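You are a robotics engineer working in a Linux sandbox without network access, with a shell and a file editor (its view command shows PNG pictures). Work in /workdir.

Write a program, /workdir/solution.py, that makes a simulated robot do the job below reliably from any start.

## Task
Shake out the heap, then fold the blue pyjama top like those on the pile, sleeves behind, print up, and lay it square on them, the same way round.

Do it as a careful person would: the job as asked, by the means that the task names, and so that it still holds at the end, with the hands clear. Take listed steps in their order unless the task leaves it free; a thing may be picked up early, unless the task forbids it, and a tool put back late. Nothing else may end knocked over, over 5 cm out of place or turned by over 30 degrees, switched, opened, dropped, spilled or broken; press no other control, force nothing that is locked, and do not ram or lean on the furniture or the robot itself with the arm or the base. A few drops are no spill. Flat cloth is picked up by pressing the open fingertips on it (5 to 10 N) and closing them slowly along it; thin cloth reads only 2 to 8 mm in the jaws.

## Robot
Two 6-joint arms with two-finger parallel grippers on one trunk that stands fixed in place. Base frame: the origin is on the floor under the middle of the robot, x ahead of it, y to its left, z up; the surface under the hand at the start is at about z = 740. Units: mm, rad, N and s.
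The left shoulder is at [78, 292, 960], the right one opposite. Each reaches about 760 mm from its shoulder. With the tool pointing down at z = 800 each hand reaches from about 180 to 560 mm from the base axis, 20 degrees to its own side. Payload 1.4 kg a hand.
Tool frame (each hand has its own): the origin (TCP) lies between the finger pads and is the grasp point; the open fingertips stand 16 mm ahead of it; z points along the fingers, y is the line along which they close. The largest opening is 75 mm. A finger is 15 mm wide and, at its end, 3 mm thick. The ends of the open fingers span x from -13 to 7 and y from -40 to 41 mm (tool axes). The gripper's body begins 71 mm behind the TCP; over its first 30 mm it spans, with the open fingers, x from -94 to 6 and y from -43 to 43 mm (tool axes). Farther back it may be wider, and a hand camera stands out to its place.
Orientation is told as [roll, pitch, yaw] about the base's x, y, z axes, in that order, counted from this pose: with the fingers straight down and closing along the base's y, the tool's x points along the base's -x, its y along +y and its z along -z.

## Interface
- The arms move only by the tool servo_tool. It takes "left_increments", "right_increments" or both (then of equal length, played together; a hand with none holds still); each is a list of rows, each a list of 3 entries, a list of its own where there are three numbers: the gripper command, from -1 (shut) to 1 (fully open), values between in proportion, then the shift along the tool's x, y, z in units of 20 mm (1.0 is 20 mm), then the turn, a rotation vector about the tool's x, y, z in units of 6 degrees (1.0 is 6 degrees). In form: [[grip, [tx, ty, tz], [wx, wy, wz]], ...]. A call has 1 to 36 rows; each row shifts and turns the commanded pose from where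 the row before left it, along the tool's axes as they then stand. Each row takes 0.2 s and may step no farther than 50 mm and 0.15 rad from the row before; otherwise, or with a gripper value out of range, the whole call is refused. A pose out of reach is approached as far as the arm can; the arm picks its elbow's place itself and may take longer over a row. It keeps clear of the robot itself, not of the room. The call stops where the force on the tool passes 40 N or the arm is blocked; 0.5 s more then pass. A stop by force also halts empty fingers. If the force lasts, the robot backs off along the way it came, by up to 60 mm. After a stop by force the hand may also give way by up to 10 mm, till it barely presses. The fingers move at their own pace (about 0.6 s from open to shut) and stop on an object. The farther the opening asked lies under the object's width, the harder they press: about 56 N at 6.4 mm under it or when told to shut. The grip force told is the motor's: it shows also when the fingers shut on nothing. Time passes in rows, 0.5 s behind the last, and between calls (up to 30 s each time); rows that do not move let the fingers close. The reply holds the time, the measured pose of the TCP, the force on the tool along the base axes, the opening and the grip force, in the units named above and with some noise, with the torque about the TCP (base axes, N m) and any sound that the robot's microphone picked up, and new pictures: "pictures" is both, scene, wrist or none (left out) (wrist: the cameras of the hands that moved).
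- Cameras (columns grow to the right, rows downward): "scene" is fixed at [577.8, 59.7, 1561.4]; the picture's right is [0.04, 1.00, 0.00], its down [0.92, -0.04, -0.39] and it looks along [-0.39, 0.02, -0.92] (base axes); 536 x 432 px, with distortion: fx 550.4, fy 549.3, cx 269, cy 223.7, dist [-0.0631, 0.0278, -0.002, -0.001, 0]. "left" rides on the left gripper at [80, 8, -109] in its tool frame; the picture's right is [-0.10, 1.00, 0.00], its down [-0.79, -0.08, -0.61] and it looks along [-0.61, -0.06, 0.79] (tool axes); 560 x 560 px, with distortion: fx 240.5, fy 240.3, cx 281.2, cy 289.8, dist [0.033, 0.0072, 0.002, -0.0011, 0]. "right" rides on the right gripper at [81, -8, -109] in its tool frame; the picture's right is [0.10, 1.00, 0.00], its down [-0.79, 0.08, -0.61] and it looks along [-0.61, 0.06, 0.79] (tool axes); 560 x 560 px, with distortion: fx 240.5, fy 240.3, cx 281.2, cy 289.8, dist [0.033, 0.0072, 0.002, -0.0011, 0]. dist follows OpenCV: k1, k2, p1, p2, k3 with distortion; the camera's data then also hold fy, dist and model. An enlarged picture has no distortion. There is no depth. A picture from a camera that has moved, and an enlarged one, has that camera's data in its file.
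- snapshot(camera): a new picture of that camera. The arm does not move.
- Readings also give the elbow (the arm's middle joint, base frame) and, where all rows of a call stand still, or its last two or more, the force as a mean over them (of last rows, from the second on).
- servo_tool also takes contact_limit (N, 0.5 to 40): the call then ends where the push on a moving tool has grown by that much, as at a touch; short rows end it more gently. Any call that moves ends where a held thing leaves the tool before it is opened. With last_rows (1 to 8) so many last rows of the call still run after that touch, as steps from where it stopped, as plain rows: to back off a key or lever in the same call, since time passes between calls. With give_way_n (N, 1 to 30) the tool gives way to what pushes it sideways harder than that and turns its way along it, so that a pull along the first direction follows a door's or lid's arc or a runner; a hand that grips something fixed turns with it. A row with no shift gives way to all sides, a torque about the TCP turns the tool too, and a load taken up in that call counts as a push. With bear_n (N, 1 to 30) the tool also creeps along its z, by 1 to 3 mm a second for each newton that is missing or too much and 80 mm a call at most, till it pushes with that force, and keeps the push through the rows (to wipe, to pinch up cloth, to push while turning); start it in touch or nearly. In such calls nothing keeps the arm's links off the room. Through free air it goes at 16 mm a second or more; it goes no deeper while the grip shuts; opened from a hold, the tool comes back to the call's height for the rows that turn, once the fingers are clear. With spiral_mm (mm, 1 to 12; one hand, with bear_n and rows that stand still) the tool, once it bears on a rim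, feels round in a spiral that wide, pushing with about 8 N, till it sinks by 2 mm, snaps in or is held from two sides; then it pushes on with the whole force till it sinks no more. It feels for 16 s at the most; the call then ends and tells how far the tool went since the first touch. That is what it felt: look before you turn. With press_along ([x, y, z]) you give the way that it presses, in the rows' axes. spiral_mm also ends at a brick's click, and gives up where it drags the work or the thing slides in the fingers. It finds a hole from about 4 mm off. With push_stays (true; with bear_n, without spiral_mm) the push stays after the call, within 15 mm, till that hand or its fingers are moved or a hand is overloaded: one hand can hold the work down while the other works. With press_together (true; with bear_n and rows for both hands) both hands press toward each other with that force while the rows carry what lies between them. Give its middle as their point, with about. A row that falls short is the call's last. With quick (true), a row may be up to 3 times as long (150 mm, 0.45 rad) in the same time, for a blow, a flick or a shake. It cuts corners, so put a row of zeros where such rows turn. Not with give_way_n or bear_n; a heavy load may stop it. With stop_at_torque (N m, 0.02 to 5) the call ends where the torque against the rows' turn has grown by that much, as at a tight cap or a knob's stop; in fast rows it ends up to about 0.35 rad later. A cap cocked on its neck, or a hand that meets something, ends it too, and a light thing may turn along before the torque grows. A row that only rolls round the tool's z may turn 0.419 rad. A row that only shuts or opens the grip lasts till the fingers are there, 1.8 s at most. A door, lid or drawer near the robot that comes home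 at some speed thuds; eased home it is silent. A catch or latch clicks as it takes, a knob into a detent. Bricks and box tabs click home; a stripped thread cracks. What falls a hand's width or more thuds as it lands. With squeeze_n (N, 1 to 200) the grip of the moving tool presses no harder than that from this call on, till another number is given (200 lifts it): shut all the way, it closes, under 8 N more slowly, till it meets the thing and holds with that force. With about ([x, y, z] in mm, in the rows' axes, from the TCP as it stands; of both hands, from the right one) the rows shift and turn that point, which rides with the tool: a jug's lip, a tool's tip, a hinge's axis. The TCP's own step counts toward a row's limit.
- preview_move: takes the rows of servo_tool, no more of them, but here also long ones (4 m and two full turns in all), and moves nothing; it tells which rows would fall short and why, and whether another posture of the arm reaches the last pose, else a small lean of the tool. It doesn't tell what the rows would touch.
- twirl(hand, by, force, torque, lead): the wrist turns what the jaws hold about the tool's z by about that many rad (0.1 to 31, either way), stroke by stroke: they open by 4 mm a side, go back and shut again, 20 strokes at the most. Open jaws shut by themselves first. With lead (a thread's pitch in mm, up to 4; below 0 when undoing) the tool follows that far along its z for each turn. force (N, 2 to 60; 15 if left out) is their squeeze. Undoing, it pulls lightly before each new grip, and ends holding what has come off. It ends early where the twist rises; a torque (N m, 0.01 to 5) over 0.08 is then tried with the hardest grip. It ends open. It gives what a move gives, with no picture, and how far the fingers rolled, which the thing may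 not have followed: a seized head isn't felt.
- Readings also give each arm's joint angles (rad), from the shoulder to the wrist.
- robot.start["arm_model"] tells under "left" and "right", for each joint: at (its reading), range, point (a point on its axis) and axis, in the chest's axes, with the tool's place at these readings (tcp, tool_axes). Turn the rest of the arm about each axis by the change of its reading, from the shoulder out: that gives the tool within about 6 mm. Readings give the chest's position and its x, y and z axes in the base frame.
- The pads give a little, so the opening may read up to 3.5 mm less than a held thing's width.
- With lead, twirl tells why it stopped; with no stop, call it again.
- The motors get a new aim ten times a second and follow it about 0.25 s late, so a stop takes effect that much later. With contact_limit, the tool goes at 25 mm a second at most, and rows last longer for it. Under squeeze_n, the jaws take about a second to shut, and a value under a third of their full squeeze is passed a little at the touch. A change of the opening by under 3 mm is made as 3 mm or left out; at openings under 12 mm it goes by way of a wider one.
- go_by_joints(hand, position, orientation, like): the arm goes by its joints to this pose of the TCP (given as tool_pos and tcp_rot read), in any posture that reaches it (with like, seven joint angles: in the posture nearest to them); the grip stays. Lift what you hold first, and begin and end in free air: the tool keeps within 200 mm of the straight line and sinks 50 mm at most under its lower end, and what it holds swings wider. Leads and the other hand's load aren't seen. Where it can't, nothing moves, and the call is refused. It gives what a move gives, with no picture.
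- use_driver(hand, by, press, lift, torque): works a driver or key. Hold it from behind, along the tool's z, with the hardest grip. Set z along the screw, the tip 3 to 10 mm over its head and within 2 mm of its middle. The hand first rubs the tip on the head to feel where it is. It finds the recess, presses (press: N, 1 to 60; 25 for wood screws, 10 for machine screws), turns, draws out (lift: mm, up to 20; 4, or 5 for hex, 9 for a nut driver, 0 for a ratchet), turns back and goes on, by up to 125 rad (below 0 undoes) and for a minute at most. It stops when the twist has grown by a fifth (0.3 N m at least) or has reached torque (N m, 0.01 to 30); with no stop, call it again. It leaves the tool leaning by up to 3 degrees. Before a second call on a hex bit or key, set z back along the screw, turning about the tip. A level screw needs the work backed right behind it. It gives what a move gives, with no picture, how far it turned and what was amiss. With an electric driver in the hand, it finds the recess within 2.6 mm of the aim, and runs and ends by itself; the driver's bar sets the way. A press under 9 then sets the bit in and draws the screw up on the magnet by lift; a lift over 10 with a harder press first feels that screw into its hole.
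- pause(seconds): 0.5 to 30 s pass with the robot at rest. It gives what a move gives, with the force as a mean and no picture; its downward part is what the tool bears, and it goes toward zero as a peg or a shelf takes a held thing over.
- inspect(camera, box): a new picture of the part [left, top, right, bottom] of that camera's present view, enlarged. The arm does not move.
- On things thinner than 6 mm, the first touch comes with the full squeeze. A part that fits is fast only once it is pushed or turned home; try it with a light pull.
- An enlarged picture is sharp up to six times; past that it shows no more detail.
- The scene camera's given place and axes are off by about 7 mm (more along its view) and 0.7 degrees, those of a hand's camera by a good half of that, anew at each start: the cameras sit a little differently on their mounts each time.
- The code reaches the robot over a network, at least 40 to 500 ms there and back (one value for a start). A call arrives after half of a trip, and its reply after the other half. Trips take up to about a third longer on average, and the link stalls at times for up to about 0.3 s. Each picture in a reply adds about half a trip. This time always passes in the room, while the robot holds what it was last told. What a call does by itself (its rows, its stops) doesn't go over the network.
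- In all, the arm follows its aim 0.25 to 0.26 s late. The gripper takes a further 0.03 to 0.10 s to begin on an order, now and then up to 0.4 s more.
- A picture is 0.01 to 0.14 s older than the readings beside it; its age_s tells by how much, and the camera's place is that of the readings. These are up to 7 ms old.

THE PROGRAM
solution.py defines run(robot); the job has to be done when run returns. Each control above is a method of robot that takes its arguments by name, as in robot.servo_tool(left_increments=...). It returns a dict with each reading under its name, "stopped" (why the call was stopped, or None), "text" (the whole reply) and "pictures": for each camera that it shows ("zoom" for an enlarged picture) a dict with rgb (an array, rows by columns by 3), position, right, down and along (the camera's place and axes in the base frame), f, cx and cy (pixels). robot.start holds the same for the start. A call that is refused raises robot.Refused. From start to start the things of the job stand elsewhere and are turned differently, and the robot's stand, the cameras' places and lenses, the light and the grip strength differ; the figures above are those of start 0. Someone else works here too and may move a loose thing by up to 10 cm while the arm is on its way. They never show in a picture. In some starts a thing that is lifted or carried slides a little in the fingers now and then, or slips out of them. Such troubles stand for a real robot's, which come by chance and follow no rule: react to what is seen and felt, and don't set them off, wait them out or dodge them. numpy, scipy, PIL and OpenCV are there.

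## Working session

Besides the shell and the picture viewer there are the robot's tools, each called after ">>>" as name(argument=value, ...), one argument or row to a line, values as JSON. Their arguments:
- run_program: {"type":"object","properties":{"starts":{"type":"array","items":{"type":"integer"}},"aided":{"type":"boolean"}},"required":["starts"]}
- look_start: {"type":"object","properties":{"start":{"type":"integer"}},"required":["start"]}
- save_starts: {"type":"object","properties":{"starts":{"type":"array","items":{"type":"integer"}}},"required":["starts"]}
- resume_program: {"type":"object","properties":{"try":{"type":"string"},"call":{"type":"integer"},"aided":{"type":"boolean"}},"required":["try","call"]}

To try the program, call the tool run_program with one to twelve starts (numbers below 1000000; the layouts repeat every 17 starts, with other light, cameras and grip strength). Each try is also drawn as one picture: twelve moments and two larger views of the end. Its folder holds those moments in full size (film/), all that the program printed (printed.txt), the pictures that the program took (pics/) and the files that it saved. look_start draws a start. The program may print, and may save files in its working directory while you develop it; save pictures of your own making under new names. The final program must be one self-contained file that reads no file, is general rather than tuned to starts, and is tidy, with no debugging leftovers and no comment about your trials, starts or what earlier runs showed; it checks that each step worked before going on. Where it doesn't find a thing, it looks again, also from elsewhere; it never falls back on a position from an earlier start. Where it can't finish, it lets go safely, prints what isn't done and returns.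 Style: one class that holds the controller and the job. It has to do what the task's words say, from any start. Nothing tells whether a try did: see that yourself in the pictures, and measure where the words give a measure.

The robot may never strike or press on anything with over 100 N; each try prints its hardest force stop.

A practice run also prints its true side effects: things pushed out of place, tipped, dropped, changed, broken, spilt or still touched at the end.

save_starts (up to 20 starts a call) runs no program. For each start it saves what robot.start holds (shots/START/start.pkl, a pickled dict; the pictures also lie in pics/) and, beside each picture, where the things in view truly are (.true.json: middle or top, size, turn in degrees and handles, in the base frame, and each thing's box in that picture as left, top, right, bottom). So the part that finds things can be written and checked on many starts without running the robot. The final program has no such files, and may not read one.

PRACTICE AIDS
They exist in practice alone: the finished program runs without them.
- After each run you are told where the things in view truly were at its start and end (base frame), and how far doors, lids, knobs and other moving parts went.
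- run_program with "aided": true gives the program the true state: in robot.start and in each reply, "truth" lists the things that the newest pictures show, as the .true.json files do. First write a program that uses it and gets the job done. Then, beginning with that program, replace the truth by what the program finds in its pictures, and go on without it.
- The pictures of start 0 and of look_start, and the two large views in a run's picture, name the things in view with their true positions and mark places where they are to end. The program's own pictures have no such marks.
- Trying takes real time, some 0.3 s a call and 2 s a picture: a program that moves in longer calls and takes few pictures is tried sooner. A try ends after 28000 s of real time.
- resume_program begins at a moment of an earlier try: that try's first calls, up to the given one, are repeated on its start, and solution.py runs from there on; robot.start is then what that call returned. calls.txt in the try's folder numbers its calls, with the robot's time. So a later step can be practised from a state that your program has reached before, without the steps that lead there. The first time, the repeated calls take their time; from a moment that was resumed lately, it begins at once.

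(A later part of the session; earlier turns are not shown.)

```bash
cd /workdir && ls dev && cat dev/mk.sh dev/final.sh && cat dev/fake.py
```

```text
a_geom.py
b_arm.py
base.py
c_eye.py
d_map.py
e_hand.py
ed.py
exp10.py
exp11.py
exp12.py
exp13.py
exp14.py
exp15.py
exp16.py
exp17.py
exp18.py
exp19.py
exp20.py
exp21.py
exp22.py
exp23.py
f_room.py
fake.py
final.sh
fitcal.py
fitcal2.py
fitcal3.py
fitgap.py
g_pile.py
h_job.py
kin.py
manh.py
mk.sh
off.py
probe3.py
probe4.py
push1.py
sfm.py
show.py
st.py
stage.py
vis.py
z_dev.py
#!/bin/bash
cd /workdir; cat dev/[a-y]_*.py dev/z_dev.py dev/$1.py > solution.py; python3 -c "import ast;ast.parse(open('solution.py').read())"
#!/bin/bash
cd /workdir; python3 - <<'P'
import glob,re
s=''.join(open(f).read() for f in sorted(glob.glob('dev/[a-y]_*.py')))
s=re.sub(r'(?m)^ *self\.note\(.*\n','',s)
s=re.sub(r'\n{4,}','\n\n\n',s).rstrip('\n')+'\n\n\ndef run(robot):\n    TopFolder(robot).run()\n'
open('solution.py','w').write(s); compile(s,'solution.py','exec')
print(len(s.split('\n')),'lines; long:',[i+1 for i,l in enumerate(s.split('\n')) if len(l)>120])
P
"""dry run of solution.py against a kinematic stand-in with recorded pictures (catches crashes only)"""
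import sys, os, pickle, numpy as np
from scipy.spatial.transform import Rotation as Rot
N=int(sys.argv[1]); d=f'/workdir/tmp/dry_start{N}'; os.makedirs(d,exist_ok=True); os.chdir(d)
G={}; exec(compile(open('/workdir/solution.py').read(),'solution.py','exec'),G)
import cv2
st=pickle.load(open(f'/workdir/shots/{N%17}/start.pkl','rb')); R0=np.diag([-1.,1,-1])
class Fake:
    class Refused(Exception): pass
    def __init__(s):
        s.start=st; s.p={h:(np.array(st[h+'_tool_pos']),Rot.from_euler('xyz',st[h+'_tcp_rot']).as_matrix()@R0) for h in ('left','right')}; s.t=0; s.g=dict(left=75,right=75)
    def rep(s,cams=()):
        r=dict(st,text='',stopped=None,t=s.t,pictures={c:st['pictures'][c] for c in cams},truth=[])
        for h,(p,R) in s.p.items(): r[h+'_tool_pos']=p.tolist(); r[h+'_tcp_rot']=Rot.from_matrix(R@R0).as_euler('xyz').tolist(); r[h+'_finger_gap']=max(3,s.g[h])
        return r
    def servo_tool(s,pictures=None,quick=False,**k):
        for h in s.p:
            rows=k.get(h+'_increments')
            if not rows: continue
            assert len(rows)<=36; p,R=s.p[h]
            for g,t,w in rows:
                assert np.linalg.norm(t)*20<=(150 if quick else 50) and np.linalg.norm(w)*np.radians(6)<=(.45 if quick else .15),(t,w)
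                p=p+R@np.array(t)*20; R=R@Rot.from_rotvec(np.array(w)*np.radians(6)).as_matrix(); s.g[h]=(g+1)*37.5
                q=G['joints_for'](h,(p,R))
                if q is None or (q<G['JOINT_MIN']).any() or (q>G['JOINT_MAX']).any(): print('ROW OUT',s.t,h,p.round(),None if q is None else q.round(2))
            s.p[h]=p,R; n=len(rows)
        s.t+=n*.2+.5
        return s.rep(dict(both=('scene','left','right'),wrist=('left','right'),scene=('scene',)).get(pictures,()))
    def snapshot(s,camera): return s.rep([camera])

LY=pickle.load(open('/workdir/tmp/layouts.pkl','rb'))[N%17]; Frame=G['Frame']; E=G['Exp']; W=dict(pile=Frame(LY['home'],LY['home'][2]))
def shape(F,f):
    g=Frame(F.xy(200,0),0,(-500,500),(-500,500)); a,b=F.st(g.points(0)).transpose(2,0,1); return G['Outline'](g,f(a,b),744,[None])
shirt=lambda a,b:((a>np.maximum(0.53*(abs(b)-53),0))&(a<410)&(abs(b)<153))|((a>90)&(a<180)&(abs(b)<220))
def survey(s):
    s.table=LY['table']; s.home=s.pile=W['pile']; s.room_yaw=0; s.look_down(s.home.origin); g=Frame(LY['heap'].mean(0),0); m=np.zeros(g.shape,np.uint8)
    cv2.fillConvexPoly(m,cv2.convexHull(((g.st(LY['heap'])+400)/2)[:,::-1].astype(np.int32)),1); W['heap']=m; W['g']=g; return G['Outline'](g,m>0,744,[None])
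def find_top(s,views,z=0):
    import inspect; s.views=views
    if inspect.stack()[1].function=='cuff_grasps':
        g=W['g']; p=G['tips_of'](W['drop']); cv2.line(W['heap'],(200,200),tuple(((g.st(p)+400)/2)[::-1].astype(int).tolist()),1,12); return G['Outline'](g,W['heap']>0,744,[None])
    return shape(s.spread_at,lambda a,b:(a>350)&(a<630)&(abs(b)<152))
def see_top(s,guess,at,z): s.views=s.look(guess.xy(at,0)); return shape(guess,shirt if at>150 else lambda a,b:shirt(a,b)&(a<226)),guess
def see_pile(s,near,hand='right'): s.look_down(near.origin,hand); return W['pile']
def wrapm(name,after):
    old=getattr(E,name)
    def f(s,*a,**k): r=old(s,*a,**k); after(s,r,*a); return r
    setattr(E,name,f)
wrapm('draw_pile',lambda s,r,p,goal:W.update(pile=goal)); wrapm('next_push',lambda s,r,*a:r and W.update(pile=r[2])); wrapm('let_go',lambda s,r,*a:W.update(drop=s.aim('left')))
E.survey=survey; E.find_top=find_top; E.see_top=see_top; E.see_pile=see_pile; E.print_in=lambda s,v,g,*a:(1.0 if v else 0,g); E.laid_at=lambda s:np.zeros(3); E.locate=lambda s,v:v; E.find_lines=lambda s,v:v; E.outline_shift=lambda s,*a:(np.zeros(2),1.); E.dump=lambda *a,**k:None
op=E.play; GAP=[999,0]
def play(s,paths,**k):
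    g=s.least_gap(paths)
    if g<GAP[0]: GAP[:]=g,f.t
    return op(s,paths,**k)
E.play=play
f=Fake(); G['run'](f); L=open('log.txt').read().split('\n'); print(N,'t',round(f.t),'gap',np.round(GAP),'pushes',sum(l.startswith('push to') for l in L),[l for l in L if l.startswith('EXC')])
```

```bash
cd /workdir && sed -n 1,420p solution.py
```

```text
"""Shakes out a crumpled pyjama top, folds it and lays it on the pile of folded ones.

The top is shaken out by its cuffs, spread by its hem, halved with the lower part behind, and then lifted along one
side's fold and laid on the pile over its other sleeve. Only one hand reaches the pile where it lies, so it is slid
between the hands for that, and pushed back afterward.

Units are mm, degrees and N, in the robot's base frame. A pose is (position, rotation matrix) of a hand's TCP. On the
garment, s runs from the collar to the hem and t across it from its middle; on the pile, s runs toward the collars.
"""
import contextlib
import itertools
from collections import namedtuple

import cv2
import numpy as np
from scipy import ndimage
from scipy.optimize import least_squares
from scipy.spatial.transform import Rotation

# ---------------------------------------------------------------------- the robot

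HANDS = ("left", "right")
SIDES = {"left": 1, "right": -1}
UP = np.array([0.0, 0.0, 1.0])
FINGERS_DOWN = np.diag([-1.0, 1.0, -1.0])
FINGERTIPS = np.array([-3.0, 0.0, 16.0])  # in the tool's axes, like the next three
OPEN_TIP = np.array([5.1, 39.6, 16.0])
CAMERA = np.array([80.0, 0.0, -109.0])
WRIST_TO_TCP = np.array([44.0, 0.0, 166.3])
FINGER_SLANTS = np.array([[22.0, 12.0], [22.0, -12.0], [0.0, 15.0], [0.0, -15.0]])  # of the shut fingers' edges
ARM_BASE = {"left": np.array([60.0, 300.0, 960.0]), "right": np.array([60.0, -300.0, 960.0])}
SHOULDER, UPPER_ARM, FOREARM, WRIST = 20.0, 264.0, 252.24, 73.9
FOREARM_BEND = 0.24018  # rad, like all joint angles
JOINT_MIN = np.array([-2.58, -1.535, 0.6, -1.535, 0.035, -2.059])
JOINT_MAX = np.array([2.58, 2.059, 3.054, 1.535, 3.106, 2.059])
JOINT_LAG = np.array([4.5, 15, 12, 12, 9.5, 8.3]) / 1000  # how far friction makes a joint trail its command
JOINT_SAG = np.array([0, -2, 7, -1, 0, 0]) / 1000
ARM_STIFFNESS = 65000.0  # N/mm downward, times the square of the reach
BODY = np.array([165.0, 432.0, 850.0])  # the front, side and top of the box that the robot stands on
KEEP_OUT = np.array([262.0, 494.0])  # fingertips near the table hardly get inside this box round the robot
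# Spheres that wrap an arm: link (upper arm, forearm, wrist, tool), x and z on it, radius, and how far the centre
# stays from the robot's body and from the table.
SPHERE_LINK, SPHERE_X, SPHERE_Z, SPHERE_RADIUS, BODY_GAP, TABLE_GAP = np.array([
    [0, 190, 0, 40, 60, 0], [0, 266, 0, 55, 60, 0], [1, 68, 43, 52, 60, 50], [1, 122, 34, 38, 60, 50],
    [1, 184, 12, 33, 60, 50], [1, 256, 0, 42, 60, 60], [2, 0, -78, 38, 55, 60], [2, 50, -82, 35, 55, 40],
    [2, 90, -88, 29, 55, 40], [3, -44, -130, 42, 65, 60], [3, -44, -90, 52, 80, 55], [3, -28, -55, 42, 74, 38],
    [3, -10, -25, 26, 54, 15], [3, 0, 0, 20, 44, -99], [3, 25, -115, 18, 34, 25], [3, 80, -109, 22, 34, 26]]).T
# Poses (radius, azimuth, z, tilt, spin) about an arm's base: at rest, and of both hands for the first look round.
PARKED = (230, 0, 1090, 25)
SURVEY = [((330, 8, 1030, 12, 30), (330, -10, 1030, 12, -30)),
          ((380, -35, 1060, 23, -30), (320, -55, 1060, 15, 30)),
          ((220, -25, 1110, 32), (220, 25, 1110, 32))]

# ---------------------------------------------------------------------- the garments

TABLE_Z, PILE_Z = 740.0, 782.0
PILE_HALF = np.array([114.5, 94.5])  # half the length and width of a folded top
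PILE_GYRATION = 75.0  # the radius of gyration of the pile's friction on the table
TOP_LENGTH, TOP_HALF_WIDTH = 405, 153
MOON = np.array([165.0, -10.0])  # (s, t) of the middle of the print's moon
# The print as discs (s and t from there, radius): the moon, the bite out of it, and the stars.
PRINT_DISCS = [(-8.8, 11.2, 39.8), (-24.1, 30.3, 33.1),
               (-27, 37, 8), (-32, -46, 5), (10, 67, 5), (38, -31, 5), (42, 41, 5)]
PRINT_SHOWS = 0.2  # the least match with it

# ---------------------------------------------------------------------- folding
# Insets tell how far inside an edge a pinch lies, openings how wide it begins, and taut how much farther apart the
# hands go once they hold. Ways list the stations (s, height, tilt) of both hands.

CUFF_INSETS, CUFF_OPENING = {"left": (-10, 0), "right": (12, -12)}, 30
CUFF_CLOSING, CUFF_SPINS, CUFF_REACH = 48, {"left": 0, "right": 30}, 645
CUFF_LAY = [(660, 350, 60), (640, 295, 55), (545, 185, 40), (430, 75, 20), (345, 15, 5)]
HEM_INSET, HEM_OPENING, HEM_TAUT = (4, 20), 32, 10
HEM_LAY = [(715, 455, 70), (690, 415, 65), (600, 320, 55), (500, 215, 45), (400, 110, 30), (312, 14, 10)]
HALF_LENGTH, HALF_SKEW = 221, -1.0  # where the fold across the top lies, and how it is turned
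HALF_INSET, HALF_OPENING, HALF_TAUT = 20, 44, 15
HALF_LAY = [(290, 250, 35), (275, 190, 35), (180, 160, 35), (100, 105, 35), (45, 50, 40), (10, 12, 45)]
SIDE_FOLD = 86  # t of the fold along the top's side
SHOULDER_INSET, FOLD_INSET, SIDE_OPENING, SIDE_TAUT = 62, 26, 44, 15
SIDE_GAPS = (4.4, 4.0)  # the least gap that shows all layers in the pinch at the shoulder, at first and when repeated
# How far the fingers lean about their closing line, which keeps two hands that are close together apart.
UPRIGHT, SIDE_LEANS, LAY_LEANS = {"left": 0, "right": 0}, {"left": 35, "right": 0}, {"left": 10, "right": 0}
FOLD_TWIST = 12  # how far a hand may readily turn against a fold that it holds
PILE_LAY = [(-82, 345, 30), (-57, 305, 30), (3, 245, 35), (48, 200, 40), (98, 172, 45), (143, 163, 45),
            (98, 188, 45), (75, 184, 45), (31, 132, 40), (-11, 80, 40), (-53, 36, 45), (-81, 14, 45)]
PILE_LIFT = [(-40, 130, 40), (0, 240, 35), (0, 345, 30)]
LAY_FORWARD, LAY_SHEAR = 15, 0.06  # how far the hands stay toward the collars: in all, and for each mm of their height
# Turns (1, the top beyond the pile in the left view, the top in the right view) into the s of its two sides.
LAY_GAUGE = np.array([[-7.9, -0.34, 0.39], [-5.9, -0.51, 0.77]])
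LEEWAYS = (1.0, 1.0, 1.0, 1.15, 1.3, 1.5, 2.0)  # by how much the checks are widened, round by round

# ---------------------------------------------------------------------- moving the pile

DRAW_FORCE, DRAW_DEPTHS = 20, (62, 36)  # the press on it, and the deepest command for that on the way and at its end
CREEP = 0.02  # the share of the way home by which the folded top creeps ahead on the pile
PUSH_Z, PUSH_RISE = 749.0, 13  # the fingertips' height, and how far above it they may ride
PUSH_LEAN = 6  # of the fingers' front, so that they meet the lowest garment first
PUSH_SHORT = 10  # how far the fingertips fall short of their reading, along the arm
PUSH_LEG, PUSH_GAIN, PUSH_LEAD = 17, 0.6, 0.6  # a push's steps, and the shares of its error and friction made up for
PUSH_GRIP = 0.68  # the share of their sideways motion that the fingertips pass on to the pile
PUSH_LENGTHS = (40, 90, 160)
PUSH_REACH = ((0, 30, 60, 100, 130), (640, 595, 560, 545, 455))  # a push's angle to the arm, and how far out it may be
PUSH_EFFORT = {"left": 2.5, "right": 1.0}


def turn(axis, degrees):
    """Rotation matrix about the x (0), y (1) or z (2) axis."""
    c, s = np.cos(np.radians(degrees)), np.sin(np.radians(degrees))
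    i, j = (axis + 1) % 3, (axis + 2) % 3
    matrix = np.eye(3)
    matrix[i, i], matrix[i, j], matrix[j, i], matrix[j, j] = c, -s, s, c
    return matrix


def from_rotvec(vector):
    return Rotation.from_rotvec(vector).as_matrix()


def to_rotvec(matrix):
    return Rotation.from_matrix(matrix).as_rotvec()


def unit(degrees):
    return np.stack([np.cos(np.radians(degrees)), np.sin(np.radians(degrees))], axis=-1)


def bearing(vector):
    return np.degrees(np.arctan2(np.asarray(vector)[..., 1], np.asarray(vector)[..., 0]))


def wrap(degrees, period=360.0):
    return (degrees + period / 2) % period - period / 2


def at_height(xy, z):
    return np.array([xy[0], xy[1], z], float)


def attitude(heading, tilt, spin=0.0):
    """Fingers that lean by tilt toward the heading; at no spin they close across the heading."""
    return turn(2, heading) @ turn(1, -tilt) @ turn(2, spin) @ FINGERS_DOWN


def joints_for(hand, pose):
    """Joint angles (rad) that give a pose; where the arm is too short, the elbow's lies far beyond its range."""
    position, rotation = pose[:2]
    wrist = position - rotation @ WRIST_TO_TCP - ARM_BASE[hand]
    pan = np.arctan2(wrist[1], wrist[0])
    into_plane = turn(2, -np.degrees(pan))
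    fingers, wrist = into_plane @ rotation[:, 2], into_plane @ wrist
    side, pitch = np.arcsin(np.clip(fingers[1], -1, 1)), np.arctan2(fingers[0], -fingers[2])
    u, v = wrist[0] - SHOULDER - WRIST * np.sin(pitch), wrist[2] + WRIST * np.cos(pitch)
    span = np.hypot(u, v)
    cosine = (UPPER_ARM ** 2 + span ** 2 - FOREARM ** 2) / (2 * UPPER_ARM * span)
    upper = np.arctan2(v, u) + np.arccos(np.clip(cosine, -1, 1))
    fore = np.arctan2(v - UPPER_ARM * np.sin(upper), u - UPPER_ARM * np.cos(upper)) - FOREARM_BEND
    lacking = max(span - UPPER_ARM - FOREARM, 0) / 50
    roll = (turn(1, -np.degrees(pitch)) @ turn(0, np.degrees(side))).T @ into_plane @ rotation @ FINGERS_DOWN
    return np.array([pan, np.pi / 2 - upper, upper - fore - lacking, np.pi / 2 + fore - pitch, np.pi / 2 + side,
                     np.arctan2(roll[1, 0], roll[0, 0])])


def pose_for(hand, joints):
    upper = np.pi / 2 - joints[1]
    fore = upper - joints[2] + FOREARM_BEND
    pitch = np.pi - joints[1] - joints[2] - joints[3]
    wrist = np.array([SHOULDER + UPPER_ARM * np.cos(upper) + FOREARM * np.cos(fore) + WRIST * np.sin(pitch), 0.0,
                      UPPER_ARM * np.sin(upper) + FOREARM * np.sin(fore) - WRIST * np.cos(pitch)])
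    pan = turn(2, np.degrees(joints[0]))
    rotation = (pan @ turn(1, -np.degrees(pitch)) @ turn(0, np.degrees(joints[4]) - 90)
                @ turn(2, np.degrees(joints[5])) @ FINGERS_DOWN)
    return ARM_BASE[hand] + pan @ wrist + rotation @ WRIST_TO_TCP, rotation


def spheres(hand, pose, joints):
    """Centres of the spheres that wrap an arm."""
    upper = np.pi / 2 - joints[1]
    slopes = np.exp(1j * np.array([upper, upper - joints[2] + FOREARM_BEND, np.pi - joints[1:4].sum()]))
    starts = SHOULDER + np.cumsum([0, UPPER_ARM * slopes[0], FOREARM * slopes[1]])
    on_arm = SPHERE_LINK < 3
    link = SPHERE_LINK[on_arm]
    flat = starts[link] + slopes[link] * (SPHERE_X + 1j * SPHERE_Z)[on_arm]
    arm = ARM_BASE[hand] + np.array([flat.real * np.cos(joints[0]), flat.real * np.sin(joints[0]), flat.imag]).T
    return np.vstack([arm, pose[0] + np.array([SPHERE_X, SPHERE_Z]).T[~on_arm] @ pose[1][:, ::2].T])


def sphere_gaps(left, right):
    return np.linalg.norm(left[:, None] - right, axis=2) - SPHERE_RADIUS[:, None] - SPHERE_RADIUS


def gap_between(poses):
    """The free space between the two arms at {hand: pose}."""
    return float(sphere_gaps(*(spheres(hand, poses[hand], joints_for(hand, poses[hand])) for hand in HANDS)).min())


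def tips_of(pose):
    return pose[0] + pose[1] @ FINGERTIPS


def on_tips(point, rotation):
    """The pose whose lowest fingertip edge is at a point."""
    return np.array(point, float) - rotation @ FINGERTIPS + UP * 9 * abs(rotation[2, 0]), rotation


def raised(pose, height):
    return pose[0] + UP * height, pose[1]


def displaced(pose, xy):
    return pose[0] + at_height(xy, 0), pose[1]


def backed(pose, length):
    return pose[0] - length * pose[1][:, 2], pose[1]


def azimuth(hand, point):
    return bearing(np.asarray(point)[..., :2] - ARM_BASE[hand][:2])


def distance(hand, point):
    """How far points lie from an arm's base, seen from above."""
    return np.linalg.norm(np.asarray(point)[..., :2] - ARM_BASE[hand][:2], axis=-1)


def give(hand, pose):
    """How far (mm) an arm yields upward to each newton."""
    return distance(hand, pose[0]) ** 2 / ARM_STIFFNESS


def radial_pose(hand, radius, outward, z, tilt, spin=0.0):
    return at_height(ARM_BASE[hand][:2] + radius * unit(outward), z), attitude(outward, tilt, spin)


def off_box(points, half):
    """How far points lie outside a box round the origin."""
    beyond = np.abs(points) - half
    return np.linalg.norm(np.maximum(beyond, 0), axis=-1) + np.minimum(beyond.max(axis=-1), 0)


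def hardship(value, easy, utmost):
    """A cost that begins where a value passes what is easy, and grows steeply beyond the utmost."""
    share = np.maximum((value - easy) / (utmost - easy), 0)
    return 4 * share ** 2 + 6 * share ** 4


def print_pattern():
    """Weights, on cells of 2 mm round the moon's middle, of where the print lies."""
    cells = np.moveaxis(np.mgrid[-80:81:2, -80:81:2], 0, -1)
    outer, inner, *stars = (np.clip((radius - np.linalg.norm(cells - (s, t), axis=2)) / 3 + 0.5, 0, 1)
                            for s, t, radius in PRINT_DISCS)
    pattern = np.maximum(outer - inner, 0) + 1.5 * sum(stars)
    return (pattern / pattern.sum()).astype(np.float32)


def box_pattern(half):
    """Weights, on cells of 2 mm, of a rectangle's rim: positive inside its edges and negative outside."""
    outside = (np.abs(np.moveaxis(np.mgrid[-180:181:2, -180:181:2], 0, -1)) - half).max(axis=2)
    pattern = -np.tanh(outside / 3) * (np.abs(outside) < 26)
    return (pattern / np.abs(pattern).sum()).astype(np.float32)


Outline = namedtuple("Outline", "grid mask z views")  # the cells at height z that the top covers in some views


class Unfinished(Exception):
    """The job cannot go on; the message tells why."""


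class Setback(Exception):
    """A step did not work, and the top has to be spread out anew; the message tells why."""


class Frame:
    """Plane coordinates (s, t) with their origin and the heading of s in the base frame, and a grid on them."""

    def __init__(self, origin, heading, s_range=(-400, 400), t_range=(-400, 400), cell=2.0):
        self.origin, self.heading, self.cell = np.array(origin[:2], float), heading, cell
        self.s, self.t = np.arange(*s_range, cell), np.arange(*t_range, cell)
        self.shape = len(self.s), len(self.t)

    def xy(self, s, t):
        return self.origin + np.multiply.outer(s, unit(self.heading)) + np.multiply.outer(t, unit(self.heading + 90))

    def st(self, xy):
        return (np.asarray(xy)[..., :2] - self.origin) @ np.array([unit(self.heading), unit(self.heading + 90)]).T

    def moved(self, s, t, degrees=0.0):
        return Frame(self.xy(s, t), self.heading + degrees)

    def state(self):
        return np.array([*self.origin, self.heading])

    def offset_of(self, other):
        """How far another frame lies from this one, and by how many degrees it is turned."""
        return np.linalg.norm(other.origin - self.origin), abs(wrap(other.heading - self.heading))

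    def grid(self, s_range, t_range, cell=2.0):
        return Frame(self.origin, self.heading, s_range, t_range, cell)

    def points(self, z):
        return np.dstack([self.xy(*np.meshgrid(self.s, self.t, indexing="ij")), np.full(self.shape, z)])

    def cells(self, mask):
        """The (s, t) of a mask's cells."""
        return np.c_[self.s[rows], self.t[columns]]


class TopFolder:
    """The controller of both arms and their cameras, and the folding job."""

    def __init__(self, robot):
        self.robot = robot
        self.reply = robot.start
        self.wrist_error = {hand: np.zeros(6) for hand in HANDS}
        self.mount_error = {hand: np.zeros(3) for hand in HANDS}
        self.seat_error = {hand: np.zeros(3) for hand in HANDS}
        self.opening = {hand: float(self.reply[hand + "_finger_gap"]) for hand in HANDS}
        self.sent = {hand: self.read_pose(hand) for hand in HANDS}
        self.adrift = set()
        self.white, self.print_offsets = {}, {}
        self.room_yaw = None
        self.table = None
        self.home = self.pile = self.pushes_home = None
        self.heaped = True
        self.pile_away = self.covered = self.looked_again = False
        self.undone = []
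        self.shake_at = self.spread_at = self.halve_at = self.pile_at = None

    # ------------------------------------------------------------------ postures

    def read_pose(self, hand):
        rotation = Rotation.from_euler("xyz", self.reply[hand + "_tcp_rot"]).as_matrix() @ FINGERS_DOWN
        return np.array(self.reply[hand + "_tool_pos"], float), rotation

    def shifted(self, hand, pose, sign):
        """Turns a pose as read into the true one (sign 1), or a true one into its reading (sign -1)."""
        joints = joints_for(hand, pose)
        return pose_for(hand, joints + sign * self.wrist_error[hand]) if joints[2] > FOREARM_BEND else pose[:2]

    def pose(self, hand):
        return self.shifted(hand, self.read_pose(hand), 1)

    def aim(self, hand):
        return self.shifted(hand, self.sent[hand], 1)

    def strains(self, poses, pile=None):
        """By how much poses (about mm) pass the margins kept from the joints' ends, the robot, the table and a pile.

        The second result tells how far the two arms come inside the margin between them.
        """
        own, centres = [], {}
        for hand, pose in poses.items():
            joints = joints_for(hand, pose)
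            centres[hand] = places = spheres(hand, pose, joints)
            joints = joints - self.wrist_error[hand]
            below = TABLE_GAP + TABLE_Z - places[:, 2]
            own += [(0.1 - np.minimum(joints - JOINT_MIN, JOINT_MAX - joints)) * 120, BODY_GAP - off_box(places, BODY),
                    105 - np.linalg.norm(places - ARM_BASE[hand], axis=1), below]
            if pile:
                own.append(np.minimum(below + PILE_Z - TABLE_Z, SPHERE_RADIUS - off_box(pile.st(places), PILE_HALF)))
        mutual = 45 - sphere_gaps(centres["left"], centres["right"]).min(axis=1) if len(poses) == 2 else np.zeros(1)
        return np.maximum(np.concatenate(own), 0), np.maximum(mutual, 0)

    def arranged(self, points, wishes, guesses=None, twist=15.0, lean=25.0, level=1.0, pile=None, rises=(0,)):
        """Poses with the fingertips at points that fit the arms, turned as near to the wished rotations as can be.

        twist and lean tell by how many degrees they may readily differ; level, how far (sine) the closing line may
        slope. Gives the cost and the poses; the cost is infinite where they do not fit.
        """
        hands, guesses = list(points), guesses or wishes

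        def poses_of(values):
            return {hand: on_tips(points[hand], from_rotvec(values[3 * index:][:3]) @ guesses[hand])
                    for index, hand in enumerate(hands)}

        def misfit(values):
            poses = poses_of(values)
            parts = [values / 1.2]
            for rise in rises:
                own, mutual = self.strains({hand: raised(pose, rise) for hand, pose in poses.items()}, pile)
                parts += [own, mutual / 8]
            for hand, (_, rotation) in poses.items():
                turned = wrap(bearing(rotation[:, 1]) - bearing(wishes[hand][:, 1]))
                parts += [[turned / twist, rotation[2, 1] / level], (rotation - wishes[hand])[:, 2] / np.radians(lean)]
            return np.concatenate(parts)

        fit = least_squares(misfit, np.zeros(3 * len(hands)), x_scale=0.3, ftol=1e-3, xtol=1e-3, max_nfev=40)
        poses = poses_of(fit.x)
        own, mutual = self.strains(poses, pile)
        return (fit.cost if own.max() < 7 and mutual.max() < 38 else np.inf), poses

    def fitted(self, points, wishes, guesses=None, twist=15.0):
        """As arranged, but the hands turn farther from the wished rotations where nothing else fits."""
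        outward = {hand: attitude(azimuth(hand, points[hand]), 15) for hand in points}
        for slack, start in ((1, guesses), (3, guesses), (3, outward)):
            cost, poses = self.arranged(points, wishes, start, twist * slack, 25 * slack)
            if np.isfinite(cost):
                return poses
        raise Unfinished("a place is out of the arms' reach")

    def eased(self, hand, pose):
        """The pose, leant and turned as far as the arm needs to fit."""
        if self.strains({hand: pose})[0].max() < 7:
            return pose
        return self.fitted({hand: tips_of(pose) - UP * 9 * abs(pose[1][2, 0])}, {hand: pose[1]})[hand]

    # ------------------------------------------------------------------ moves

    def play(self, paths, **options):
        """Plays lists of (position, rotation, opening), one entry a row; tells whether all of it was done."""
        count = len(next(iter(paths.values())))
        if count > 36:
            return (self.play({hand: path[:count // 2] for hand, path in paths.items()}, **options)
                    and self.play({hand: path[count // 2:] for hand, path in paths.items()}, **options))
        ends, rows = {}, {}
        for hand, path in paths.items():
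            position, rotation = self.sent[hand]
            rows[hand + "_increments"] = steps = []
```

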